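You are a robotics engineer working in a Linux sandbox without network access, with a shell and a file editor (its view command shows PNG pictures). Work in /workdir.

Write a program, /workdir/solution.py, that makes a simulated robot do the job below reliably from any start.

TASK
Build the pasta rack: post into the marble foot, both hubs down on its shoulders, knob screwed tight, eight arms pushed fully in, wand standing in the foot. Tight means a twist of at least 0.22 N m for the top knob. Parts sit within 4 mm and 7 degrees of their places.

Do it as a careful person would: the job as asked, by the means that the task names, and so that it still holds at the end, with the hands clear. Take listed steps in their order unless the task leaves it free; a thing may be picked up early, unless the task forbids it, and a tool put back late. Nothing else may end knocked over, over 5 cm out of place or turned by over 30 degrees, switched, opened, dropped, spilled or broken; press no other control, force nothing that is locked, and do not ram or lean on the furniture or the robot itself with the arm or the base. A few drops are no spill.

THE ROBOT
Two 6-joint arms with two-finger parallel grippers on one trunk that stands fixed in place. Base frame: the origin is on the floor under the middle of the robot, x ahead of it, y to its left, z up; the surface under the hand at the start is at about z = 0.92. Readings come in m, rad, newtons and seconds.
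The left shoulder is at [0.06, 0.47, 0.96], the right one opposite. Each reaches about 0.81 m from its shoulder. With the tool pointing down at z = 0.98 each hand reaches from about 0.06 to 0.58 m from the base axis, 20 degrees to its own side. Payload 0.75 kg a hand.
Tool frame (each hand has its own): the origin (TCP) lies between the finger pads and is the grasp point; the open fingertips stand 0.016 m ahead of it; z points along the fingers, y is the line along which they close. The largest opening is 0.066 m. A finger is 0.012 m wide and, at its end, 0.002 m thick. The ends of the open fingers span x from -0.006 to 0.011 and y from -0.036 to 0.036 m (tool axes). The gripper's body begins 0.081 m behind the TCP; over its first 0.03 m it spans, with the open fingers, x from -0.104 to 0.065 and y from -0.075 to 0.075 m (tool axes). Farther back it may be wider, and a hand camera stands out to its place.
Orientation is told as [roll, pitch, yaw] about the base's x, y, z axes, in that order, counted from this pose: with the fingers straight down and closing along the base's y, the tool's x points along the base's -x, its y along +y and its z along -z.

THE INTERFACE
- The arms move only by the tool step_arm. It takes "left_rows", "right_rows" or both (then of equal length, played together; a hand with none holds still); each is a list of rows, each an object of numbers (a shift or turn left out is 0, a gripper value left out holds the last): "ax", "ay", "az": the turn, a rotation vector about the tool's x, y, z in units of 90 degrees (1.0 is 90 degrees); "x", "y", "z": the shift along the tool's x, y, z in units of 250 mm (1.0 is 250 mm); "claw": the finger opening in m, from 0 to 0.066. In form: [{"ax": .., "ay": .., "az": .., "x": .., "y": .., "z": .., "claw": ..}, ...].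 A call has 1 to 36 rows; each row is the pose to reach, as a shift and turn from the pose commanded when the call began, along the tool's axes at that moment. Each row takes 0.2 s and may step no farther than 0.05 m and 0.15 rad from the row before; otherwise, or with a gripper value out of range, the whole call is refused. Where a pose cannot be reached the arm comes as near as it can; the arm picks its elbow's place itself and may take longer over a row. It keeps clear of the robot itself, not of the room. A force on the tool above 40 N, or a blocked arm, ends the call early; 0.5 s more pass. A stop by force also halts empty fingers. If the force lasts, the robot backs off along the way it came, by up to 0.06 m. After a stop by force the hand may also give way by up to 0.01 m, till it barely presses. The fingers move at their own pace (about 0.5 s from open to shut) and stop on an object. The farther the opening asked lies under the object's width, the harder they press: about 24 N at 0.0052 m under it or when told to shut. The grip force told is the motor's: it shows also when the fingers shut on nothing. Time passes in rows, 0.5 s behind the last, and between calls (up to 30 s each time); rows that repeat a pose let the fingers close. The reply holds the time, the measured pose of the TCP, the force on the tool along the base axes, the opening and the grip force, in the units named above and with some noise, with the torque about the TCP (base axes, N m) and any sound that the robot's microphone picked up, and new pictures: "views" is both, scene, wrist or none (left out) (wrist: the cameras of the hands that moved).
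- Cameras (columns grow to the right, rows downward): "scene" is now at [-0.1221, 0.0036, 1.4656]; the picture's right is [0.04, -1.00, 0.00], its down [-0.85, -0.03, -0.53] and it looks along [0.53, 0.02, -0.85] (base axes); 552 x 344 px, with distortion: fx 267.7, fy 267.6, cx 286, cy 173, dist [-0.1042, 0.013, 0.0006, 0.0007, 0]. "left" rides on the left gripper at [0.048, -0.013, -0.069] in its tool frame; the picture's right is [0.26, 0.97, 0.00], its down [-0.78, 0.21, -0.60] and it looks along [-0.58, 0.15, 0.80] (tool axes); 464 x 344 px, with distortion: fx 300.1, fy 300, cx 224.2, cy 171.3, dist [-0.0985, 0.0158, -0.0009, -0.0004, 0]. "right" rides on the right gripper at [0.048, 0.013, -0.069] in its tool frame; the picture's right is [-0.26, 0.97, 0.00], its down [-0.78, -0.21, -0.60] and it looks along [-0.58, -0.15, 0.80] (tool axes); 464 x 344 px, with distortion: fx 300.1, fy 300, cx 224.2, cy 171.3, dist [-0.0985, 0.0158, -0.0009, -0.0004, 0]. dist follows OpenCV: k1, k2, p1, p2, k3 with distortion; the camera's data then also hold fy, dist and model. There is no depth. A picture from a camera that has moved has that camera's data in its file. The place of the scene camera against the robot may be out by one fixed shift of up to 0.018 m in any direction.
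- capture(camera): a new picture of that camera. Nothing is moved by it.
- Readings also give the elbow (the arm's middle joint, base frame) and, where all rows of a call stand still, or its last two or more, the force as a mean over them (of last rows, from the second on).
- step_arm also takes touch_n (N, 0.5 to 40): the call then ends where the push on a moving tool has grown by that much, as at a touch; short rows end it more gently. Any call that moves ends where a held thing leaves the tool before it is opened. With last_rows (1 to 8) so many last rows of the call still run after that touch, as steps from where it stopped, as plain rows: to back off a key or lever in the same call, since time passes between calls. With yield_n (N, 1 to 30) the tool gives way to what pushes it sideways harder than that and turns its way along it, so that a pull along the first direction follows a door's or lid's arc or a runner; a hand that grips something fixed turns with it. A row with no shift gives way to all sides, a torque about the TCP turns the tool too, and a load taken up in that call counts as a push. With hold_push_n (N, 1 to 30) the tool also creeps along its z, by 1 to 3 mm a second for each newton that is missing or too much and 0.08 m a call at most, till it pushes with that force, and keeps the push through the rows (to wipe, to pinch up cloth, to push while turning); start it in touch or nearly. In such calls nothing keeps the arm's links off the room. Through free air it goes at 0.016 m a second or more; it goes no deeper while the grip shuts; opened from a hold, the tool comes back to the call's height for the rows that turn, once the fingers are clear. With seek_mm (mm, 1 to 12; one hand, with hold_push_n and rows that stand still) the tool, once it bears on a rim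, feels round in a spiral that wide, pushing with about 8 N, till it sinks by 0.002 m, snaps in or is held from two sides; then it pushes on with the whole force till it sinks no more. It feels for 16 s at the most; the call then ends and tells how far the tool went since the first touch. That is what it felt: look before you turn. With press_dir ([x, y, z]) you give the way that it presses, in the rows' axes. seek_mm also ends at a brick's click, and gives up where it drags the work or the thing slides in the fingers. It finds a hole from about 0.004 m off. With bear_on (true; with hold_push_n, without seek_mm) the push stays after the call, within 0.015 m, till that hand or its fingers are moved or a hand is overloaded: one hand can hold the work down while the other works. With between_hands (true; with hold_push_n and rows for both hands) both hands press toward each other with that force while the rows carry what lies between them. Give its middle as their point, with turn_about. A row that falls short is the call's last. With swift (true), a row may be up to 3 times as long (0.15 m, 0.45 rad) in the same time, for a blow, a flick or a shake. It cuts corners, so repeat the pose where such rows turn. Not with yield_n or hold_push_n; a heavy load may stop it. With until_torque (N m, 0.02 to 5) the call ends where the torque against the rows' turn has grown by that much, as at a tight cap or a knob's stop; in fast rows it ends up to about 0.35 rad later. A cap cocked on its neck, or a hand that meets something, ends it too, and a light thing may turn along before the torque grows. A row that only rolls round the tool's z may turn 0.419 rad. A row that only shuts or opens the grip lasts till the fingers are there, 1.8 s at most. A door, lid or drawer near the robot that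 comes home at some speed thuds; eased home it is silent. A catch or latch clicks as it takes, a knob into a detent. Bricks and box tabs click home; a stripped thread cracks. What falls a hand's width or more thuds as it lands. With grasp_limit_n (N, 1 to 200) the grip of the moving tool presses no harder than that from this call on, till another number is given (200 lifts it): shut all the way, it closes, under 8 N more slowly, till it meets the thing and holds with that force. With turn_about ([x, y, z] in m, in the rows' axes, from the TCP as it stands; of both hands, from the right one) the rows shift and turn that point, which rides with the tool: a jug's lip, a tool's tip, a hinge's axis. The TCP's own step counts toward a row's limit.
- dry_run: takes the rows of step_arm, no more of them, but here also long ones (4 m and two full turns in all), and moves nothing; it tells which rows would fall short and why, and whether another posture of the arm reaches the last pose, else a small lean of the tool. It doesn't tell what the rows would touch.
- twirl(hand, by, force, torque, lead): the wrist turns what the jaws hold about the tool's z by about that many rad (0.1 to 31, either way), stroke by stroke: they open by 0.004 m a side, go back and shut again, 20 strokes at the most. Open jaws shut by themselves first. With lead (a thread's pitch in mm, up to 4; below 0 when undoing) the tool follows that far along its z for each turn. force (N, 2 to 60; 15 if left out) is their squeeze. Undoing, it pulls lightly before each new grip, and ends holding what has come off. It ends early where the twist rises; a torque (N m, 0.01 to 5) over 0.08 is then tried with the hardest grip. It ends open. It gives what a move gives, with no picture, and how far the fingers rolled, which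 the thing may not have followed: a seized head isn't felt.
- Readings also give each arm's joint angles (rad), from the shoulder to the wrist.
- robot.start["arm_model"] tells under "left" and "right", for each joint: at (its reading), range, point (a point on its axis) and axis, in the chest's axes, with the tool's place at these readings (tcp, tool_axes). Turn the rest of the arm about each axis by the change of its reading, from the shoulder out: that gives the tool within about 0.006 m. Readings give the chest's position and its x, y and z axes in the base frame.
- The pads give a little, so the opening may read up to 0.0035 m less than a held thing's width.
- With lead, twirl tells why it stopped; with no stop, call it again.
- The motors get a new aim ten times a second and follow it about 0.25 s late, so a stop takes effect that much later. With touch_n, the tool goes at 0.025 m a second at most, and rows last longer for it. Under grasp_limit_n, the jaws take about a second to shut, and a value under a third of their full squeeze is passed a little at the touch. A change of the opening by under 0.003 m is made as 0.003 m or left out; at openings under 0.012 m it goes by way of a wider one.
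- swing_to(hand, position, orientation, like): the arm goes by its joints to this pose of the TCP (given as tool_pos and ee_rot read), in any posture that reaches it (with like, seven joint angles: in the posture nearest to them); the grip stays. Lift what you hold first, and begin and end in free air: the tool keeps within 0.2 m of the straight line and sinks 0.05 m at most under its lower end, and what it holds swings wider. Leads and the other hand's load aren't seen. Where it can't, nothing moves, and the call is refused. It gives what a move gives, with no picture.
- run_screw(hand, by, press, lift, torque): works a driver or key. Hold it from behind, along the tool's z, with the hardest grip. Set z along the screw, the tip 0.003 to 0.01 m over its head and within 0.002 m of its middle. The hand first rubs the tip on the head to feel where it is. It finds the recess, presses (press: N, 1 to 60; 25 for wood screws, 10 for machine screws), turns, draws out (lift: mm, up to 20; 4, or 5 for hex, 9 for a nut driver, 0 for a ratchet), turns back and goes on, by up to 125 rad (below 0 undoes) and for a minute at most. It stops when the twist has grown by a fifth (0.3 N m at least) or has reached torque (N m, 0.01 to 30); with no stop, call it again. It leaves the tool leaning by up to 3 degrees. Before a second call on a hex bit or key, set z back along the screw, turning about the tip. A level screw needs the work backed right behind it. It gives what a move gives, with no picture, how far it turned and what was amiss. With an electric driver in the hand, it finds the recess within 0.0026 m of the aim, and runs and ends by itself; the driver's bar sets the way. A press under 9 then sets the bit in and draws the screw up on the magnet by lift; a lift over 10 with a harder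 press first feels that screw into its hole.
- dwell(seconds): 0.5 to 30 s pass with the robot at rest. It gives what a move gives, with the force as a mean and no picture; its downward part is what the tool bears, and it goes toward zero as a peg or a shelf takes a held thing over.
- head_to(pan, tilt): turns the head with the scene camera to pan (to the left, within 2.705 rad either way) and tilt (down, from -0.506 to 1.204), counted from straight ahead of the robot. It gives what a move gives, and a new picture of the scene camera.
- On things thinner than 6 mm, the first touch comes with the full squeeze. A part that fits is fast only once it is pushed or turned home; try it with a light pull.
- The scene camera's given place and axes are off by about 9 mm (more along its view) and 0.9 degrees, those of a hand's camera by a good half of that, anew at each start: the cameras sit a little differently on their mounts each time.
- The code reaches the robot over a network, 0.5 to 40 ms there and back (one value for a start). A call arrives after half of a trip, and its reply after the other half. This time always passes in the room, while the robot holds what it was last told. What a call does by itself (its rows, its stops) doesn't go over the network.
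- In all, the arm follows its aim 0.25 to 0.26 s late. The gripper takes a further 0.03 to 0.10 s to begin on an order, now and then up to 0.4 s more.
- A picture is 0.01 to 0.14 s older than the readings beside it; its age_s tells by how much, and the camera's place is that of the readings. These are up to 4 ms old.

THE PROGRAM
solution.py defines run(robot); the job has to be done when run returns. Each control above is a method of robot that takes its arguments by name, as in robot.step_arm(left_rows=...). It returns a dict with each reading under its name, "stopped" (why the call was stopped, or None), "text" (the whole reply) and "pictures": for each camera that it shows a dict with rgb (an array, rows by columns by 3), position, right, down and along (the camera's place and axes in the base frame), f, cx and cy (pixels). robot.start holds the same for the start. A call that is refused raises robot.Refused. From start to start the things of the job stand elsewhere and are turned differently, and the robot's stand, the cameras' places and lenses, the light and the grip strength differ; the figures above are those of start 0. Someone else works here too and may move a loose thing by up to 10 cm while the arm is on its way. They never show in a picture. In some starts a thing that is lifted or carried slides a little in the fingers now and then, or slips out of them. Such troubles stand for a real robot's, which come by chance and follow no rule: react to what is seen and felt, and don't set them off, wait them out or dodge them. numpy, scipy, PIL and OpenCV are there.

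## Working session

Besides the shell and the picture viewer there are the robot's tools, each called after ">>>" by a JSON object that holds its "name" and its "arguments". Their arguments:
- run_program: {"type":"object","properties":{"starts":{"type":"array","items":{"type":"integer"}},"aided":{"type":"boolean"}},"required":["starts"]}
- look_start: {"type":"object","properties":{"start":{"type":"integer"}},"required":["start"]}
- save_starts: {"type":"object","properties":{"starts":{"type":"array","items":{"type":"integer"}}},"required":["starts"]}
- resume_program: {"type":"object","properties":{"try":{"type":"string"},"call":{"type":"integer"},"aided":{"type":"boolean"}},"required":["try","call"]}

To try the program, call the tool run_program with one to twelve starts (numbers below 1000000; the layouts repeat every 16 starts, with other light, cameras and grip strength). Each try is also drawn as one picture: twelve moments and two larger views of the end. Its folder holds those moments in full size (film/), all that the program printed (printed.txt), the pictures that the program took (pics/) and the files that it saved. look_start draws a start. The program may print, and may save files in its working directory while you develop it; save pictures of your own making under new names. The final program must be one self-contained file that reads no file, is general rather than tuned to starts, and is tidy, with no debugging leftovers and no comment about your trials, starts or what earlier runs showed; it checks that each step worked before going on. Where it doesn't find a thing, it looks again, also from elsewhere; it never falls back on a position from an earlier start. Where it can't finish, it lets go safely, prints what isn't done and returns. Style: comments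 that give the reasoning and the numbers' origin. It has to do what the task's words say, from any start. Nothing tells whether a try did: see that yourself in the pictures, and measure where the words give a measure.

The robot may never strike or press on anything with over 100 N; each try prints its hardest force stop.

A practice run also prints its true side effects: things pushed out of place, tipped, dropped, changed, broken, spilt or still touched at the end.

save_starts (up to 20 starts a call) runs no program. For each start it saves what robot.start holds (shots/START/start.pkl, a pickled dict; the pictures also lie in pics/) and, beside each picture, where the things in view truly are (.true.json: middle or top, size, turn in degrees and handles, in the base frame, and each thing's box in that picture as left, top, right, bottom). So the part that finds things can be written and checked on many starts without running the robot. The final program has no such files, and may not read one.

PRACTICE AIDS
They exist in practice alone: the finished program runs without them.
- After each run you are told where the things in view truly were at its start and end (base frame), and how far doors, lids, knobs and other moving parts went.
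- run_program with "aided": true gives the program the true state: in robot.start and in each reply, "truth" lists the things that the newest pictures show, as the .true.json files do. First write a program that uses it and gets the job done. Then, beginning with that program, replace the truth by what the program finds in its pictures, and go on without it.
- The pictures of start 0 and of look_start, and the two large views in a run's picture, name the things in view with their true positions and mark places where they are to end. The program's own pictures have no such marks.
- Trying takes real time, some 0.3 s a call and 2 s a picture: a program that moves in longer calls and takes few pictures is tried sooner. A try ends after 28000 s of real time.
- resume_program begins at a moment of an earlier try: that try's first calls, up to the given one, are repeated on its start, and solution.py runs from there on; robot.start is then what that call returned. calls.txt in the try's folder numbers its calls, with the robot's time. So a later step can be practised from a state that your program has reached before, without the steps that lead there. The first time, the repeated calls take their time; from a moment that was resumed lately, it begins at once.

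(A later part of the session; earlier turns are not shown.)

```bash
cd /workdir && cat src/i_hands.py src/j_fitting.py src/k_screwing.py
```

```text
# ---------------------------------------------------------------------------------------------
# Handling: going places, watching, picking up, handing over and putting in.
# ---------------------------------------------------------------------------------------------

Choice = namedtuple('Choice', 'score arm grips grip tool q placed', defaults=[None])
HOME = np.array([-0.1, -0.6, 1.75, 0.0, 1.7, 0.0])      # folded over the arm's own side of the table
BACK = pose((0, 0, -0.05))      # from where the fingers go in, and to where they draw back
HAND_OVER_COST = 0.7


class Lost(Stuck):
    def __init__(self, thing):
        super().__init__(f'the {thing.name} is not where it was')
        self.thing = thing


class Hands:
    def __init__(self, robot):
        self.robot, self.random, self.belief = robot, np.random.default_rng(0), Belief()
        self.arms = [Arm(self.belief, 'left'), Arm(self.belief, 'right')]
        self.motion = Motion(robot, self.arms)
        self.kit = Kit(self.belief)
        self.things = self.kit.parts
        self.eyes = Eyes(robot, self.belief, self.arms, self.things, self.random)

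    def other(self, arm):
        return self.arms[arm is self.arms[0]]

    def held(self, arm):
        return [thing for thing in self.things if thing.parent is arm]

    # ----- going places -----

    def space(self, arm, width=None, loads=None, touched=(), without=(), alone=False):
        """What is in an arm's way; alone: as if the other arm had made room."""
        mate = self.other(arm)
        obstacles = [boxes_of(shape, np.eye(4)) for shape in (WORKTOP, ROOM)]
        if not any(thing.pose()[0, 3] > 0.5 and thing.parent is None for thing in touched):
            obstacles.append(boxes_of(BACK_ROW, np.eye(4)))
        obstacles += [boxes_of(thing.shape, thing.pose()) for thing in self.things
                      if thing.known and thing not in (*touched, *without) and thing.parent not in (arm, alone and mate)]
        obstacles.append(boxes_of(PLINTH, mate.shoulder) if alone else arm_boxes(mate, mate.q, mate.width))
        if loads is None:
            loads = [(thing.shape, thing.local()) for thing in self.held(arm)]
        return Space(arm, obstacles, arm.width if width is None else width, loads,
                     [boxes_of(thing.shape, thing.pose()) for thing in touched])

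    def make_room(self, arm, postures, width=None, loads=None):
        """Send the other arm home if it is near any of these postures."""
        near, free = (self.space(arm, width, loads, alone=alone) for alone in (False, True))
        mate = self.other(arm)
        near.obstacles = arm_boxes(mate, mate.q, mate.width)
        if (near.gaps(postures) < np.clip(free.gaps(postures), 0.025, 0.03)).any():
            self.go(mate, HOME, shoo=False)

    def go(self, arm, q, width=None, shoo=True):
        """Go to a posture by a free way; the fingers take their new width on it."""
        if arm.aim is None:
            self.motion.sync(arm)
        widest = max(arm.width, width or 0)
        for margin in (0.022, 0.012):
            way = self.space(arm, widest).route(arm.q, q, margin, self.random)
            if way:
                arm.claw = width or arm.claw
                return self.motion.travel(arm, way)
            if shoo:
                self.go(self.other(arm), HOME, shoo=False)
        raise Stuck(f'no free way for the {arm.name} arm')

    def rate(self, arm, stations):
        """Score tool poses. Each station is (its n tool poses, the space there); the arm has to go
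        through all in one posture. Gives the indices that work, their first postures and scores."""
        q = arm.solve(stations[0][0]).reshape(-1, 6)
        index = np.arange(len(q)) // 2
        first, ease = q, arm.ease(q)
        passed = []
        for tools, _ in stations:
            keep = ease > 0.02
            index, first, passed = index[keep], first[keep], [p[keep] for p in passed]
            q = arm.solve_near(tools[index], q[keep])
            ease, passed = np.minimum(ease[keep], arm.ease(q)), passed + [q]
        gap = np.where(ease > 0.02, FAR, -1.0)
        for q, (_, space) in zip(passed, stations):
            if (gap > 0).any():
                gap[gap > 0] = np.minimum(gap[gap > 0], space.gaps(q[gap > 0], fine=3))
        keep = gap > 3 * MM
        score = np.sqrt(np.minimum(gap[keep] / 0.02, 1)) * 1.5 + np.sqrt(np.minimum(ease[keep] / 0.35, 1)) * 1.5
        return index[keep], first[keep], score - 0.15 * abs(first[keep] - arm.q) @ SWEEP

    def choices(self, arm, part, grips_, tools, stations):
        """The best choice for each grip, of tool poses (likenesses x grips)."""
        tools = tools.reshape(-1, 4, 4)
        index, q, score = self.rate(arm, stations(tools))
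        grip = index % len(grips_.poses)
        best = {}
        for k in np.argsort(score):
            best[grip[k]] = Choice(score[k] - grips_.costs[grip[k]], arm, grips_, grip[k], tools[index[k]], q[k])
        return best

    def pick_choices(self, arm, part, grips_):
        tools = part.pose() @ part.alike[:, None] @ grips_.poses
        # The pads have to come level at what lies on something, or they would tilt it.
        tools[abs(tools[..., 2, 1]) > 0.1, :3, 3] = np.nan
        space = self.space(arm, grips_.opening, (), touched=[part], alone=True)
        return self.choices(arm, part, grips_, tools, lambda T: [
            (T @ BACK, space), (T @ pose((0, 0, -0.02)), space), (T, space), (shifted(T, 0.06 * UP), space)])

    def seat_choices(self, arm, part, seat, grips_):
        goal = seat.parent.pose() @ seat.local
        out = goal[:3, 2] * (seat.gates[0] + 0.02)
        space = self.space(arm, grips_.opening, (), without=[part], alone=True)
        choices = self.choices(arm, part, grips_, goal @ part.alike[:, None] @ grips_.poses, lambda T: [
            (shifted(T, out), space), (shifted(T, out / 2), space), (T, space), (T @ BACK, space)])
        # The nearer the grip is to the end that goes in, the less a small turn in the fingers matters.
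        return {k: choice._replace(score=choice.score - 6 * norm(carry(inverse(choice.tool) @ goal, seat.mouth)))
                for k, choice in choices.items()}

    # ----- watching -----

    def watch(self, arm, thing, other, point, enough, most=3, knocks=(0, 3)):
        """Look with a free hand from the most telling sides, till the thing's place against the
        other is known well enough at this point. Gives the things that were seen."""
        things, seen = [t for t in (thing, other) if isinstance(t, Thing)], set()
        for count in range(most):
            rows = self.eyes.doubt_between(thing, other, point)
            if len(seen) == len(things) and np.sqrt(np.trace(rows @ self.belief.cov @ rows.T)) < enough:
                break
            if arm.claw < WIDE_OPEN and self.space(arm, WIDE_OPEN).gaps(arm.q)[0] > 3 * MM:
                self.motion.fingers(arm, WIDE_OPEN, 1)
            camera, postures = self.eyes.camera(arm), self.viewpoints(arm, point)
            if count:
                postures = postures[abs(postures - arm.q) @ SWEEP > 0.12]
            if not len(postures):
                break
            left = [self.eyes.doubt_after(camera, arm, q, things, rows) for q in postures]
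            costs = np.log(np.maximum(left, 0.7 * enough)) + 0.25 * abs(postures - arm.q) @ SWEEP
            self.go(arm, postures[costs.argmin()], WIDE_OPEN, shoo=False)
            seen.update(self.eyes.look(arm, things, knocks))
        return seen

    def viewpoints(self, arm, point, distances=(0.14, 0.26), count=100):
        """Free postures whose camera has the point in the clear part of its picture."""
        n = 3000
        out = unit(self.random.normal(size=(n, 3)) + 0.5 * UP)
        cameras = pose(point + self.random.uniform(*distances, (n, 1)) * out, axes_along(-out, self.random.normal(size=(n, 3))))
        q = arm.solve(cameras @ turn('x', -self.random.uniform(0.05, 0.3, n)) @ inverse(arm.lens())).reshape(-1, 6)
        q = q[arm.ease(q) > 0]
        q = q[np.argsort(abs(q - arm.q) @ SWEEP * self.random.uniform(0, 1, len(q)))][:8 * count]
        return q[self.space(arm, WIDE_OPEN).gaps(q) > 0.018][:count] if len(q) else q

    # ----- gripping -----

    def grasp(self, arm, part, choice):
        """Shut the fingers. The pads centre and square the part; the rest of its pose stays."""
        self.motion.fingers(arm, 0.0, 5)
        if abs(arm.width + 1.5 * MM - choice.grips.width) > 3 * MM:
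            self.motion.fingers(arm, choice.grips.opening)
            raise Stuck(f'the fingers shut to {arm.width / MM:.0f} mm, not on the {part.name}')
        arm.held_width, arm.opening = arm.width, choice.grips.opening
        nominal = inverse(choice.tool) @ choice.placed
        slip = twist_between(np.eye(4), inverse(arm.pose()) @ part.pose() @ inverse(nominal)) * [1, 0, 1, 0, 1, 0]
        local = twisted(np.eye(4), slip) @ nominal
        part.put(arm, local, spread((0.7, 0.2, 0.7), (0.5, 1.2, 0.5)), spread((1, 0.1, 1), (0.25, 2, 0.25)), inverse(local))

    def close_in(self, arm, part, choice):
        """From its stand-off, bring the open fingers round a part, as that is seen on the way."""
        grip = inverse(choice.placed) @ choice.tool
        snug = choice.grips.opening - choice.grips.width < 4 * MM
        for attempt in range(4):
            # Just short of where the fingertips come level with the part.
            short = pose((0, 0, -self.clearance(part, grip, choice.grips)))
            self.motion.glide(arm, part.pose() @ grip @ short)
            if snug or attempt:
                self.sighted(arm, part)
            self.motion.settle(arm, part.pose() @ grip @ short, 0.4 * MM if snug else 1.2 * MM, tries=7)
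            self.motion.glide(arm, part.pose() @ grip, 0.005, hold=1, learn=0)
            if self.motion.miss(arm, part.pose() @ grip) < 3.5 * MM:
                self.motion.settle(arm, part.pose() @ grip, 1.2 * MM, tries=2)
                return self.grasp(arm, part, choice._replace(placed=part.pose(), tool=part.pose() @ grip))
            self.motion.glide(arm, part.pose() @ grip @ short @ pose((0, 0, -0.005)), learn=0)
            part.loosen(2)
        raise Stuck(f'the fingers do not get round the {part.name}')

    @staticmethod
    def clearance(part, grip, grips_):
        backs = np.arange(0.01, 0.05, 0.002)
        fingers = hand_boxes(grip @ pose(-backs[:, None] * UP), grips_.width - 4 * MM)[1]
        return backs[min((gaps_between(fingers, boxes_of(part.shape, np.eye(4))) < 2 * MM).sum(), len(backs) - 1)]

    def sighted(self, arm, part):
        if not self.eyes.look(arm, [part], (0, 3, 9)):
            raise Lost(part)

    def pick(self, part, choice):
        arm, grip = choice.arm, inverse(part.pose()) @ choice.tool
        self.make_room(arm, np.array([choice.q, arm.solve_near(choice.tool, choice.q)]), WIDE_OPEN)
        self.go(arm, choice.q, WIDE_OPEN if self.space(arm, WIDE_OPEN).gaps(choice.q)[0] > 0.008 else choice.grips.opening)
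        self.sighted(arm, part)
        arm.claw = choice.grips.opening
        self.close_in(arm, part, choice._replace(placed=part.pose(), tool=part.pose() @ grip))
        self.motion.glide(arm, shifted(arm.pose(), 0.06 * UP))
        self.check_held(arm, part)

    def check_held(self, arm, part):
        if arm.width < arm.held_width - 3 * MM:
            part.parent, part.anchor = None, part.pose()
            raise Lost(part)

    def offers(self, part, local, holding, wishes):
        """The ways in which the other hand gets past the one that holds the part at local with one
        of these grips: (the wish, the taker's pose in the giver's frame, its merit)."""
        offers = []
        giver = joined([boxes for T, width in ((np.eye(4), holding.width), (np.eye(4), holding.opening), (BACK, holding.opening))
                        for boxes in hand_boxes(T, width)])
        for wish in wishes:
            tools = local @ part.alike @ wish.grips.poses[wish.grip]
            gap = np.min([gaps_between(joined(hand_boxes(T, wish.grips.opening)), giver) for T in (tools, tools @ BACK)], 0)
            offers += [(wish, T, wish.score + np.sqrt(min(g / 0.012, 1)) - 1) for T, g in zip(tools, gap) if g > 3 * MM]
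        return offers

    def meeting(self, part, wishes):
        """Postures for both arms in which the other takes the part with one of the wished grips."""
        giver, taker, local = part.parent, wishes[0].arm, part.local()
        offers = self.offers(part, local, self.actual_grip(part), wishes)
        if not offers:
            return None
        n = 40000
        merit, relative = np.array([o[2] for o in offers]), np.array([o[1] for o in offers])
        odds = np.exp(3 * (merit - merit.max()))
        which = self.random.choice(len(offers), n, p=odds / odds.sum())
        # Over the table, so that what slips there doesn't fall off it.
        gives = pose(self.random.uniform((0.28, -0.25, 1.0), (0.45, 0.25, 1.2), (n, 3)), Rotation.random(n, self.random).as_matrix())
        takes = gives @ relative[which]
        keep = (gives[:, 1, 2] * giver.side > 0) & (takes[:, 1, 2] * taker.side > 0)
        gives, takes, which = gives[keep], takes[keep], which[keep]
        keep = (giver.ease(giver.solve(gives)).max(1) > 0.15) & (taker.ease(taker.solve(takes)).max(1) > 0.15)
        gives, takes, which = gives[keep][:500], takes[keep][:500], which[keep][:500]
        giving, taking = self.space(giver, alone=True), self.space(taker, WIDE_OPEN, (), alone=True)
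        first = self.rate(giver, [(gives, giving), (gives @ BACK, giving)])
        second = self.rate(taker, [(takes @ BACK, taking), (takes, taking)])
        i, j = np.nonzero(first[0][:, None] == second[0])
        scores = first[2][i] + second[2][j] + merit[which[first[0][i]]]
        for k in np.argsort(-scores)[:30]:
            index, q_give, q_take = first[0][i[k]], first[1][i[k]], second[1][j[k]]
            q_at = taker.solve_near(takes[index], q_take)
            frames = taker.frames(np.array([q_take, q_at]))
            links_ = joined([boxes_of(UPPER_ARM, frames[1]), boxes_of(FOREARM, frames[2])])
            if gaps_between(links_, arm_boxes(giver, q_give, giver.width)).min() > 0.03:
                return q_give, offers[which[index]][0]._replace(tool=takes[index], q=q_take, placed=gives[index] @ local)
        return None

    def hand_over(self, part, q_give, choice):
        giver, taker = part.parent, choice.arm
        grip = inverse(choice.placed) @ choice.tool
        self.make_room(giver, q_give)
        self.go(giver, q_give)
        self.check_held(giver, part)
        part.loosen(1)
        self.eyes.look(giver, [part], (0, 3, 9))
        self.go(taker, self.posture(taker, part.pose() @ grip @ BACK, choice.q), choice.grips.opening, shoo=False)
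        self.sighted(taker, part)
        self.close_in(taker, part, choice._replace(placed=part.pose(), tool=part.pose() @ grip))
        self.let_go(giver)
        self.check_held(taker, part)

    def posture(self, arm, tool, like):
        q = arm.solve_near(tool, like)
        if np.isnan(q).any():
            raise Stuck(f'out of the {arm.name} arm\'s reach')
        return q

    def let_go(self, arm):
        self.motion.fingers(arm, arm.opening)
        self.motion.glide(arm, arm.pose() @ BACK, 0.008)

    def actual_grip(self, part):
        arm = part.parent
        return Grips(inverse(part.local())[None], np.zeros(1), arm.width, arm.opening)

    def best_pick(self, part, picks, places):
        """The pick that does best together with what follows it: none, one or two hand-overs."""
        def alone(pick):
            return pick.score + max([c.score - (0 if c.grips is pick.grips and c.grip == pick.grip else 3 * HAND_OVER_COST)
                                     for c in places[pick.arm]], default=-9)
        best = max(picks, key=alone)
        worth = alone(best)
        for pick in sorted(picks, key=lambda c: -c.score)[:12]:
            wishes = [c for c in places[self.other(pick.arm)][:12] if pick.score + c.score - HAND_OVER_COST > worth]
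            for _, _, merit in self.offers(part, inverse(pick.grips.poses[pick.grip]), pick.grips, wishes):
                if pick.score + merit - HAND_OVER_COST > worth:
                    best, worth = pick, pick.score + merit - HAND_OVER_COST
        return best

    def fetch(self, part, seat):
        """Get the part into a hand that can put it in its seat. Gives the choice for that."""
        places = {arm: sorted((c for g in part.grips for c in self.seat_choices(arm, part, seat, g).values()),
                              key=lambda c: -c.score) for arm in self.arms}
        if not any(places.values()):
            raise Stuck(f'neither hand reaches the seat of the {part.name}')
        if part.parent not in self.arms:
            picks = [c for arm in self.arms for g in part.grips for c in self.pick_choices(arm, part, g).values()]
            if not picks:
                raise Stuck(f'neither hand can take the {part.name}')
            self.pick(part, self.best_pick(part, picks, places))
        for swaps in range(3):
            arm, taker = part.parent, self.other(part.parent)
            own = self.seat_choices(arm, part, seat, self.actual_grip(part)).get(0)
            wishes = places[taker][:20]
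            if own and (swaps or not wishes or own.score > wishes[0].score - HAND_OVER_COST - 0.3):
                return own
            # With no seat in the other's reach, it only holds the part for a new grip of the first.
            wishes = wishes or [Choice(0, taker, g, k, None, None) for g in part.grips for k in range(len(g.poses))]
            found = self.meeting(part, wishes)
            if found:
                self.hand_over(part, *found)
            elif own:
                return own
        raise Stuck(f'no grip to put the {part.name} in with')
# ---------------------------------------------------------------------------------------------
# Putting a held part in its seat.
# ---------------------------------------------------------------------------------------------

class Fitting:
    def __init__(self, hands, part, seat, choice):
        self.hands, self.motion, self.part, self.seat, self.choice = hands, hands.motion, part, seat, choice
        self.arm, self.eye = choice.arm, hands.other(choice.arm)
        self.like = inverse(self.base()) @ choice.tool @ part.local()      # which way round it goes in

    def base(self):
        return self.seat.parent.pose() @ self.seat.local

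    def tool(self, height):
        """The tool's pose with the part this far out of its seat."""
        return self.base() @ pose(height * UP) @ self.like @ inverse(self.part.local())

    def error(self):
        """The part's pose against its seat, as a twist about the end that goes in first."""
        mouth = pose(self.seat.mouth)
        return twist_between(self.base() @ mouth, self.part.pose() @ inverse(self.like) @ mouth)

    def height(self):
        return self.error()[2]

    def tip(self):
        return carry(self.part.local() @ inverse(self.like), self.seat.mouth)

    def watch(self, enough, most=3):
        point = carry(self.base(), self.seat.mouth + self.height() * UP)
        return self.hands.watch(self.eye, self.part, self.seat.parent, point, enough, most)

    def stage(self):
        hands, arm = self.hands, self.arm
        hands.make_room(arm, np.array([self.choice.q, hands.posture(arm, self.choice.tool, self.choice.q)]))
        hands.go(arm, self.choice.q)
        hands.check_held(arm, self.part)
        self.part.loosen(1)

    def line_up(self, height, within):
        for _ in range(8):
            error = self.error()
            if norm(error[:2]) < within and norm(error[3:]) < 0.8 * DEG and abs(error[2] - height) < 1.5 * MM:
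                return
            self.motion.glide(self.arm, self.tool(height), hold=1)

    def advance(self, height, step=0.003):
        """Aim at this height. Gives how far the part stays behind."""
        self.motion.glide(self.arm, self.tool(height), step, hold=1, learn=0)
        return self.height() - height
# ---------------------------------------------------------------------------------------------
# Screwing the knob on. No hand reaches over the post's top, so it is turned from the side, in
# strokes: the hand swings round the post, opens and swings back.
# ---------------------------------------------------------------------------------------------

class Screwing:
    STEP = 4 * DEG

    def __init__(self, hands, knob, seat):
        self.hands, self.motion, self.knob, self.seat = hands, hands.motion, knob, seat

    def arc(self, arm, grip, heights):
        """The longest clockwise swing with this grip: the angles and the postures along it."""
        angles = -np.arange(0, 2 * np.pi, self.STEP)
        space = self.hands.space(arm, self.knob.grips[0].opening, (), without=[self.knob], alone=True)
        tools = self.seat.parent.pose() @ self.seat.local @ turn('z', angles) @ grip
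        q = np.array([arm.solve(shifted(tools, h * UP)) for h in heights])
        fine = (arm.ease(q) > 0.08).all(0)
        fine[fine] = space.gaps(q[0][fine], fine=3) > 0.012
        best = []
        for wrist, first in zip(*np.nonzero((fine & ~np.roll(fine, 1, 0)).T)):
            run = [first]
            while fine[(run[-1] + 1) % len(angles), wrist] and abs(q[0, (run[-1] + 1) % len(angles), wrist] - q[0, run[-1], wrist]).max() < 0.25:
                run.append((run[-1] + 1) % len(angles))
            if len(run) > len(best):
                best = [(angles[first] - k * self.STEP, q[0, i, wrist]) for k, i in enumerate(run)]
        return best
```

```bash
cd /workdir && cat tmp/dev.py tmp/x4.py tmp/mock.py tmp/m1.py tmp/off.py tmp/o8.py tmp/ed.py; ls tmp runs
```

```text
DEBUG=None
import pickle, json, time, os, sys
np.set_printoptions(suppress=True, linewidth=190, precision=2)
CAL0 = {'left': ([0.5,-0.26,-0.02,-1.85,-3.1,-5.98], [-10.6,-2.65,0.1,0.53,0.31,0], [-1.9,0.4,-4.1,0.25,-0.7,-0.27]),
        'right': ([-1.57,0.02,0.21,4.73,-0.16,3.17], [0.6,-3.0,-1.1,0.32,-0.09,0], [0.8,0.5,0.4,0,0,0.09])}
U6 = np.array([MM]*3+[DEG]*3)
def known_cal(arm):
    o,b,m = CAL0[arm.name]; B = arm.belief
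    B.fade(arm.offsets,0,np.eye(6)*(0.1*DEG)**2); B.fade(arm.base,0,np.diag(spread(0.5,0.05)**2)); B.fade(arm.mount,0,np.diag(spread(0.3,0.05)**2))
    B.mean[arm.offsets]=np.array(o)*DEG; B.mean[arm.base]=np.array(b)*U6; B.mean[arm.mount]=np.array(m)*U6
def true_pose(t):
    c=np.array(t['centre']); y=t['yaw']*DEG; n=t['name']
    if n=='rack post': return pose([c[0],c[1],0.933])@turn('z',y)@turn('y',np.pi/2)@pose((0,0,-0.164))
    if n=='rack arm': return pose([c[0],c[1],0.9405])@turn('z',y)@turn('y',np.pi/2)
    if n=='red wand': return pose([c[0],c[1],0.9405])@turn('z',y+np.pi/2)@turn('y',np.pi/2)
    if n=='notched rest': return pose([c[0],c[1],0.92])@turn('z',y+np.pi/2)
    if 'hub' in n: return pose([c[0],c[1],0.935])@turn('z',y)
    return pose([c[0],c[1],0.92])@turn('z',y)
class Spy:
    """Counts calls and logs replies."""
    def __init__(s,robot,n=0): s.r=robot; s.start=robot.start; s.Refused=robot.Refused; s.n=n; s.log=[]
    def __getattr__(s,k):
        if k in('r','log','n'): raise AttributeError(k)
        f=getattr(s.r,k)
        def g(**kw):
            r=f(**kw); s.n+=1; s.log.append((k,kw,r)); return r
        return g
def draw(E,view,things,sc=2,crop=None):
    im=cv2.resize(view.raw[...,::-1],None,fx=sc,fy=sc,interpolation=cv2.INTER_CUBIC)
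    view.pose, view.solids = E.viewpoint(view.eye)[0], E.solids(view.eye)
    for th in things:
        if not th.known: continue
        _,uv,n,_=view.marks(th.shape,inverse(view.pose)@th.pose(),view.screens(th),th is not getattr(view.eye,'fingers',None))
        if not len(uv): continue
        off,g=view.edges(uv,n,2)
        for p,a,o,s in zip(uv,n,off,g):
            t=np.array([-a[1],a[0]]); A,B=[np.round((((p+e*t*1.0)+.5)*sc-.5)*16).astype(int) for e in(-1,1)]
            cv2.line(im,tuple(map(int,A)),tuple(map(int,B)),(0,255,0) if abs(o)<.7 and s>4 else (255,0,255),1,cv2.LINE_AA,4)
    return im
def tile(ims,out,cols):
    h=max(i.shape[0] for i in ims); w=max(i.shape[1] for i in ims); ims=[np.pad(i,((0,h-i.shape[0]),(0,w-i.shape[1]),(0,0))) for i in ims]
    ims+=[ims[0]*0]*(-len(ims)%cols); cv2.imwrite(out,np.vstack([np.hstack(ims[i:i+cols]) for i in range(0,len(ims),cols)]))
def shapes():
    return {'marble foot':foot_shape(),'rack post':post_shape(),'pale hub':hub_shape(21),'dark hub':hub_shape(14.2),'rack arm':rod_shape(),'red wand':wand_shape(),'top knob':knob_shape(),'notched rest':rest_shape()}
def truth_things(start=0):
    return json.load(open(f'/workdir/shots/{start}/pics/000_scene.true.json'))['things']
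TRUE={'foot':'marble foot','post':'rack post','knob':'top knob','wand':'red wand','pale hub':'pale hub','dark hub':'dark hub','rest':'notched rest'}
def true_of(part,things):
    c=[true_pose(t) for t in things if t['name']==TRUE.get(part.name,'rack arm')]
    if not c: return None
    return min(c,key=lambda T:norm(carry(T,part.middle)-part.centre())) if part.known else c[0]
def world(H, things, knocks=1):
    K=H.kit
    for p in K.parts:
        if p.parent is None: p.lay(true_of(p,things),knocks)
    return K
def save_state(H,tag):
    objs=H.arms+H.things; ix=lambda p: None if p is None else objs.index(p)
    st=dict(mean=H.belief.mean,cov=H.belief.cov,n=H.robot.n,things=[(t.name,ix(t.parent),t.anchor,t.play,{k:v for k,v in t.__dict__.items() if k in('done','state')}) for t in H.things],head=(H.eyes.head.anchor,H.eyes.head.play),
      arms=[{k:getattr(a,k) for k in('aim','claw','opening','held_width')} for a in H.arms],edges=[H.motion.edges[a] for a in H.arms],ways=[H.motion.ways[a] for a in H.arms],lenses=H.eyes.lenses)
    pickle.dump(st,open(f'state_{tag}.pkl','wb')); print(f'[state {tag} at call {H.robot.n}, t={H.motion.reply["clock"]:.0f}]')
def load_state(H,path):
    st=pickle.load(open(path,'rb')); objs=H.arms+H.things
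    H.belief.mean,H.belief.cov=st['mean'],st['cov']; H.robot.n=st['n']; H.eyes.lenses=st['lenses']
    for t,(n,p,a,pl,more) in zip(H.things,st['things']):
        assert t.name==n; t.parent,t.anchor,t.play=(None if p is None else objs[p]),a,pl; t.__dict__.update(more)
    H.eyes.head.anchor,H.eyes.head.play=st['head']
    for a,d,e,w in zip(H.arms,st['arms'],st['edges'],st['ways']): a.__dict__.update(d); H.motion.edges[a]=e; H.motion.ways[a]=w
def record_looks(H,sc=2):
    """Draws every look with the fitted edges."""
    E=H.eyes; ol=E.look
    def look(eye,wanted=(),*a,**k):
        r=ol(eye,wanted,*a,**k); im=draw(E,E.view,list(H.things)+([eye.fingers] if eye is not E.head else []),sc)
        cv2.putText(im,f"{H.robot.n} {eye.name} {[t.name for t in r]}/{len(wanted)}",(4,18),0,.6,(0,255,255),2); cv2.imwrite(f'look_{H.robot.n:04d}.jpg',im); return r
    E.look=look
def mmdeg(t): return np.round(t/U6,1)
def setup(robot,state=None,start=0):
    R=Spy(robot); H=Hands(R); w=H.kit; record_looks(H)
    if state: load_state(H,state)
    else:
        for a in H.arms: known_cal(a); H.motion.sync(a)
    return R,H,w
NAMES={'foot':'marble foot','post':'rack post','knob':'top knob','wand':'red wand','pale hub':'pale hub','dark hub':'dark hub'}
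def truth_now(H,cam='scene'):
    r=H.robot.capture(camera=cam); t=r['truth']; return t['things'] if isinstance(t,dict) else t
def fetch_aided(H,part,seat):
    for k in range(3):
        try: return H.fetch(part,seat)
        except Lost as e:
            print(e); H.go(H.arms[0],HOME)
            t=[t for t in truth_now(H) if t['name']==NAMES.get(part.name)][0]; print(t['centre'],t['yaw']); H.lay(part,true_pose(t),1)
def run(robot):
    R=Spy(robot); H=Hands(R); M=H.motion; out=[]
    for a in H.arms: M.sync(a); H.go(a,HOME)
    r=R.head_to(pan=0.0,tilt=0.72); M.take(r); out.append(('scene',r))
    t=r['truth']; t=t['things'] if isinstance(t,dict) else t
    w=world(H,t); rnd=H.random
    for a,targets in zip(H.arms,([w.foot,w.foot,w.pale,w.foot,w.knob],[w.foot,w.foot,w.rest,w.foot,w.rest])):
        past=[a.q]
        for k,th in enumerate(targets):
            p=th.pose()[:3,3]+0.02*UP; q=H.viewpoints(a,p,(0.26,0.32),200)
            q=q[a.frames(q)[-1][:,2,3]>1.06]; q=q[H.space(a).gaps(q)>0.035]
            d=np.min([abs(q-x)@SWEEP for x in past],0)
            H.go(a,q[d.argmin() if k==0 else np.argsort(d)[int(0.7*len(d))]],shoo=False); past.append(a.q)
            rep=dict(M.reply); rep['pictures']=R.capture(camera=a.name)['pictures']; out.append((a.name,rep))
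        H.go(a,HOME,shoo=False)
    pickle.dump((robot.start,out),open('survey.pkl','wb'))
"""Kinematic mock: perfect robot, perfect eyes. Checks the planner."""
import sys; sys.path.insert(0,'/workdir/tmp')
exec(open('/workdir/tmp/lib.py').read()); exec(open('/workdir/tmp/dev.py').read())
class MockRobot:
    def __init__(s,start): s.start=pickle.load(open(f'/workdir/shots/{start}/start.pkl','rb'))
def mock(start,seed=0):
    H=Hands(MockRobot(start)); M=H.motion; H.rows=0
    rnd=np.random.default_rng(seed+start)
    for a in H.arms:
        known_cal(a); H.belief.mean[a.offsets]=rnd.normal(size=6)*np.array([1,.5,.5,3,3,3.5])*DEG
    def setw(a,wd):
        a.width=wd
        a.fingers.shape=fingers_shape(wd)
    def follow(arm,path,hold=0,**kw):
        arm.q=np.array(path[-1]); arm.aim=arm.q; H.rows+=len(path)+hold+2.5
        if arm.claw>0: setw(arm,arm.claw)
    M.follow=follow
    def fingers(arm,width,rows=3,**kw):
        arm.claw=width; H.rows+=5
        if width>0: setw(arm,width)
    M.fingers=fingers
    og=H.grasp
    def grasp(arm,part,choice):
        setw(arm,choice.grips.width-1.5*MM); og(arm,part,choice)
    H.grasp=grasp
    H.eyes.look=lambda eye,wanted=(),knocks=0: list(wanted)
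    return H
exec(open('/workdir/tmp/mock.py').read())
import traceback
def put(H,part,seat,watch=False):
    t=time.time(); n=[0]; oh=H.hand_over
    def ho(*a): n[0]+=1; oh(*a)
    H.hand_over=ho
    try:
        c=H.fetch(part,seat); F=Fitting(H,part,seat,c); F.stage()
        F.line_up(seat.gates[0]+4*MM,0.3*MM)
        if watch: F.watch(0.3*MM,1)
        F.advance(0); part.put(seat.parent,seat.local,spread(0.3,0.3),spread(0.3,0.3)); H.let_go(c.arm)
        print(f'{part.name}:{c.arm.name[0]}{n[0]} {c.score:.1f} {time.time()-t:.0f}s',end=' | ',flush=True)
    except Stuck as e:
        print(f'{part.name}: FAIL {e}',end=' | '); part.put(seat.parent,seat.local,spread(0.3,0.3),spread(0.3,0.3))
        for a in H.arms: a.q=HOME.copy(); a.aim=a.q; H.motion.fingers(a,WIDE_OPEN)
    H.hand_over=oh
for st in map(int,sys.argv[1:]):
    H=mock(st); w=world(H,truth_things(st)); s=seats(w)
    print('\n',st,'foot',w.foot.pose()[:2,3],round(heading(w.foot.pose()[:3,0])/DEG))
    put(H,w.post,s.post,1); put(H,w.pale,s.pale,1); put(H,w.dark,s.dark); put(H,w.knob,s.knob)
    holes=[s.rod(h,k) for h in(w.pale,w.dark) for k in range(4)]
    holes.sort(key=lambda z:-(z.parent.pose()@z.local)[0,3])
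    for rod,z in zip(w.rods[::-1],holes):
        print(round(heading((z.parent.pose()@z.local)[:3,2])/DEG),z.parent.name[0],end=' '); put(H,rod,z)
    put(H,w.wand,s.wand); print('time',H.rows*0.2)
"""Offline replay helpers."""
import sys; sys.path.insert(0,'/workdir/tmp')
exec(open('/workdir/tmp/lib.py').read()); exec(open('/workdir/tmp/dev.py').read())
class Replay:
    def __init__(s,start): s.start=start; s.next=None
    def capture(s,camera): return s.next
def scenes():
    for s in range(17,25):
        st,views=pickle.load(open(f'/workdir/runs/019_start{s}/survey.pkl','rb'))
        yield s,st,views,views[0][1]['truth']
    for s in range(16):
        st=pickle.load(open(f'/workdir/shots/{s}/start.pkl','rb'))
        yield s,st,[('scene',st)],truth_things(s)
exec(open('/workdir/tmp/off.py').read())
sel=list(map(int,sys.argv[1:]))
for s,st,views,truth in scenes():
    if s<17 or sel and s not in sel: continue
    R=Replay(st); H=Hands(R); E=H.eyes; K=H.kit; r=views[0][1]; H.motion.take(r); E.place_head(r['pictures']['scene'])
    v=E.camera(E.head,r['pictures']['scene'])
    for p in (K.foot,K.post,K.rest,K.pale,K.dark,K.knob):
        find(E,v,p)
        if p is K.rest: [E.measure(v,x) for x in K.rods[::-1]]
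        if p is K.foot:
            P=Plan(v); k=np.argmax([P.darkness(carry(p.pose()@a,np.array(WAND_HOLE+(FOOT_TOP,))*MM)) for a in spins(4)])
            p.lay(p.pose()@spins(4)[k],2); E.measure(v,p,guessed=p)
    print('start',s); ims=[]
    om=E.measure; log=[]
    def measure(view,th,k=0,guessed=None):
        r=om(view,th,k,guessed)
        if r is not None: log.append(f"{th.name[:4]}{'' if r else '!'}:{LAST[0].quality:.2f}/{LAST[0].surprise:.0f}")
        return r
    E.measure=measure; LAST=[0]; omm=E.match
    def match(*a,**k):
        r=omm(*a,**k); LAST[0]=r[0]; return r
    E.match=match
    for i,(cam,r) in enumerate(views[1:]):
        a=H.arms[cam=='right']; H.motion.take(r); R.next=r; log.clear(); t=time.time()
        E.look(a,[[K.foot,K.foot,K.pale,K.foot,K.knob,K.foot,K.foot,K.rods[3],K.foot,K.rods[3]][i]],(0,))
        J=adjoint(inverse(a.pose()))@(a.jacobian()-K.foot.jacobian()); sd=np.sqrt(np.diag(J@H.belief.cov@J.T))/U6
        print(' ',cam[0],f'{norm(sd[:3]):.1f}mm {norm(sd[3:]):.1f}d {time.time()-t:.1f}s',' '.join(log[:4]),'fails',sum('!' in x for x in log))
        ims.append(draw(E,E.view,H.things+[a.fingers],1))
    for a in H.arms: print('  off',H.belief.mean[a.offsets]/DEG,mmdeg(H.belief.mean[a.base]),mmdeg(H.belief.mean[a.mount]))
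    print('  err',[np.round((p.centre()-carry(true_of(p,truth),p.middle))*1e3)[:2].astype(int).tolist() for p in (K.foot,K.post,K.pale,K.dark,K.knob,K.rods[0],K.rods[7])])
    tile(ims,f'tmp/c{s}.png',4)
def sub(p,*pairs):
    p='/workdir/'+p; s=open(p).read()
    for a,b in pairs:
        assert a in s,(p,a); s=s.replace(a,b)
    open(p,'w').write(s)
def between(p,a,b,new):
    p='/workdir/'+p; s=open(p).read(); i=s.index(a); j=len(s) if b is None else s.index(b,i)
    open(p,'w').write(s[:i]+new+s[j:])
runs:
002_start1
003_start0
004_start0
005_start0
006_start0
007_start0
008_start0
009_start0
010_start0
011_start0
012_start0
013_start0
014_start0
015_start0
016_start0
017_start0
018_start0
019_start17
019_start18
019_start19
019_start20
019_start21
019_start22
019_start23
019_start24

tmp:
__pycache__
a.py
a.txt
a_math.py
all0.png
all1.png
b.txt
b1.pkl
b2.py
bundle.py
c17.png
c18.png
c19.png
c20.png
c21.png
c22.png
c23.png
c24.png
col.pkl
dev.py
ed.py
em.py
em2.py
em3.py
fing.py
geo.py
kin.py
kp.py
lib.py
m1.py
m2.py
mock.py
o1.py
o10.py
o2.py
o3.py
o4.py
o5.py
o5.txt
o6.py
o7.py
o8.py
o9.py
off.py
plot.py
s1.png
s2.png
sheet.py
v1.py
v2.py
v3.py
vis0.py
x1.py
x2.py
x3.py
x4.py
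```

View /workdir/start0/pics/000_scene.png

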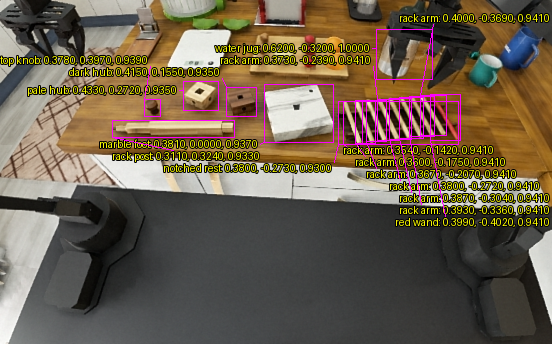

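```bash
cd /workdir && ls runs/018_start0 runs/013_start0 | head -60; tail -30 runs/018_start0/printed.txt; cat shots/0/pics/000_scene.true.json | head -c 3500
```

```text
runs/013_start0:
calls.txt
film
film.png
look_0228.jpg
look_0235.jpg
look_0241.jpg
look_0246.jpg
look_0251.jpg
look_0256.jpg
look_0261.jpg
look_0266.jpg
look_0271.jpg
look_0276.jpg
look_0281.jpg
look_0286.jpg
look_0291.jpg
look_0296.jpg
look_0301.jpg
look_0306.jpg
look_0311.jpg
look_0316.jpg
look_0321.jpg
look_0326.jpg
look_0331.jpg
look_0336.jpg
look_0341.jpg
look_0346.jpg
look_0351.jpg
look_0356.jpg
look_0361.jpg
look_0366.jpg
look_0371.jpg
look_0376.jpg
look_0381.jpg
pics
printed.txt
solution.py
state_k2.pkl

runs/018_start0:
calls.txt
film
film.png
pics
printed.txt
solution.py
[ 0.1  0.2  1.8  0.1 -0.  -0.1]
0.0254
0 [0.1 0.6 0.5] 0.0 -1.8 9.9 ([0.303, -0.025, 1.162], [0.382, -0.001, 1.162], np.float64(82.6)) []
6 [-0.4  1.6  1.1] 0.9 5.6 -15.9 ([0.302, -0.025, 1.162], [0.382, -0.002, 1.162], np.float64(83.2)) []
12 [-0.4  4.4  2.8] 2.1 8.3 -20.6 ([0.301, -0.026, 1.162], [0.381, -0.005, 1.162], np.float64(82.7)) []
18 [-0.   7.1  5.2] 4.3 13.4 -27.0 ([0.299, -0.028, 1.161], [0.379, -0.008, 1.162], np.float64(82.5)) []
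24 [-0.6 10.4  5.2] 5.9 16.7 -30.6 ([0.298, -0.031, 1.161], [0.378, -0.01, 1.163], np.float64(82.7)) []
Traceback (most recent call last):
  File "solution.py", line 1612, in run
    M.glide(b,shifted(T,axis*d*MM*0.8),learn=0,hold=1); t1=M.reply['text']; M.glide(arm,F.tool(-d*MM),learn=0,hold=2); t2=M.reply['text']
    ~~~~~~~^^^^^^^^^^^^^^^^^^^^^^^^^^^^^^^^^^^^^^^^^^^
  File "solution.py", line 692, in glide
    self.follow(arm, self.line(arm, goal, step), **options)
    ~~~~~~~~~~~^^^^^^^^^^^^^^^^^^^^^^^^^^^^^^^^^^^^^^^^^^^^
  File "solution.py", line 661, in follow
    self.play(arm, aims + [aim] * hold, **options)
    ~~~~~~~~~^^^^^^^^^^^^^^^^^^^^^^^^^^^^^^^^^^^^^
  File "solution.py", line 650, in play
    raise Stuck(f'the {arm.name} arm was stopped: {self.reply["stopped"] or "out of reach"}')
<run_path>.Stuck: the right arm was stopped: stopped in row 3 (right hand): the force on the tool passed its limit at 40 N (the readings are from after the stop); the commanded pose is now the measured one
{"time_s": 0.0, "things": [{"name": "marble foot", "centre": [0.381, 0.0, 0.937], "size": [0.15, 0.15, 0.035], "yaw": 16.0, "tilt": 0, "foot_top_z": [0.92, 0.955], "box": [264, 84, 333, 142]}, {"name": "rack post", "centre": [0.311, 0.324, 0.933], "size": [0.026, 0.026, 0.328], "yaw": 93.0, "tilt": 90, "foot_top_z": [0.92, 0.946], "box": [112, 120, 234, 137]}, {"name": "pale hub", "centre": [0.433, 0.272, 0.935], "size": [0.064, 0.064, 0.03], "yaw": 66.0, "tilt": 0, "foot_top_z": [0.92, 0.95], "box": [183, 81, 218, 110]}, {"name": "dark hub", "centre": [0.415, 0.155, 0.935], "size": [0.064, 0.064, 0.03], "yaw": -67.0, "tilt": 0, "foot_top_z": [0.92, 0.95], "box": [226, 87, 256, 116]}, {"name": "rack arm", "centre": [0.354, -0.142, 0.941], "size": [0.14, 0.011, 0.011], "yaw":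 12.0, "tilt": 14, "foot_top_z": [0.935, 0.948], "box": [343, 101, 362, 144]}, {"name": "rack arm", "centre": [0.36, -0.175, 0.941], "size": [0.14, 0.011, 0.011], "yaw": 12.0, "tilt": 14, "foot_top_z": [0.935, 0.948], "box": [355, 100, 375, 143]}, {"name": "rack arm", "centre": [0.367, -0.207, 0.941], "size": [0.14, 0.011, 0.011], "yaw": 12.0, "tilt": 14, "foot_top_z": [0.935, 0.948], "box": [366, 100, 386, 141]}, {"name": "rack arm", "centre": [0.373, -0.239, 0.941], "size": [0.14, 0.011, 0.011], "yaw": 12.0, "tilt": 14, "foot_top_z": [0.935, 0.948], "box": [377, 99, 399, 140]}, {"name": "rack arm", "centre": [0.38, -0.272, 0.941], "size": [0.14, 0.011, 0.011], "yaw": 12.0, "tilt": 14, "foot_top_z": [0.935, 0.948], "box": [389, 98, 411, 139]}, {"name": "rack arm", "centre": [0.387, -0.304, 0.941], "size": [0.14, 0.011, 0.011], "yaw": 12.0, "tilt": 14, "foot_top_z": [0.935, 0.948], "box": [399, 97, 423, 138]}, {"name": "rack arm", "centre": [0.393, -0.336, 0.941], "size": [0.14, 0.011, 0.011], "yaw": 12.0, "tilt": 14, "foot_top_z": [0.935, 0.948], "box": [409, 96, 434, 136]}, {"name": "rack arm", "centre": [0.4, -0.369, 0.941], "size": [0.14, 0.011, 0.011], "yaw": 12.0, "tilt": 14, "foot_top_z": [0.935, 0.948], "box": [420, 95, 446, 135]}, {"name": "red wand", "centre": [0.399, -0.402, 0.941], "size": [0.014, 0.014, 0.165], "yaw": -78.0, "tilt": 90, "foot_top_z": [0.932, 0.949], "box": [430, 94, 460, 140]}, {"name": "top knob", "centre": [0.378, 0.397, 0.939], "size": [0.034, 0.034, 0.038], "yaw": 126.0, "tilt": 0, "foot_top_z": [0.92, 0.958], "box": [144, 99, 160, 116]}, {"name": "notched rest", "centre": [0.38, -0.273, 0.93], "size": [0.31, 0.1, 0.021], "yaw": -78.0, "tilt": 0, "foot_top_z": [0.92, 0.941], "box": [338, 101, 458, 144]}, {"name": "water jug", "centre": [0.62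, -0.32, 1.0], "size": [0.145, 0.1, 0.16], "yaw": -90.0, "tilt": 0, "foot_top_z": [0.92, 1.08], "box": [376, 29, 432, 79]}]}
```

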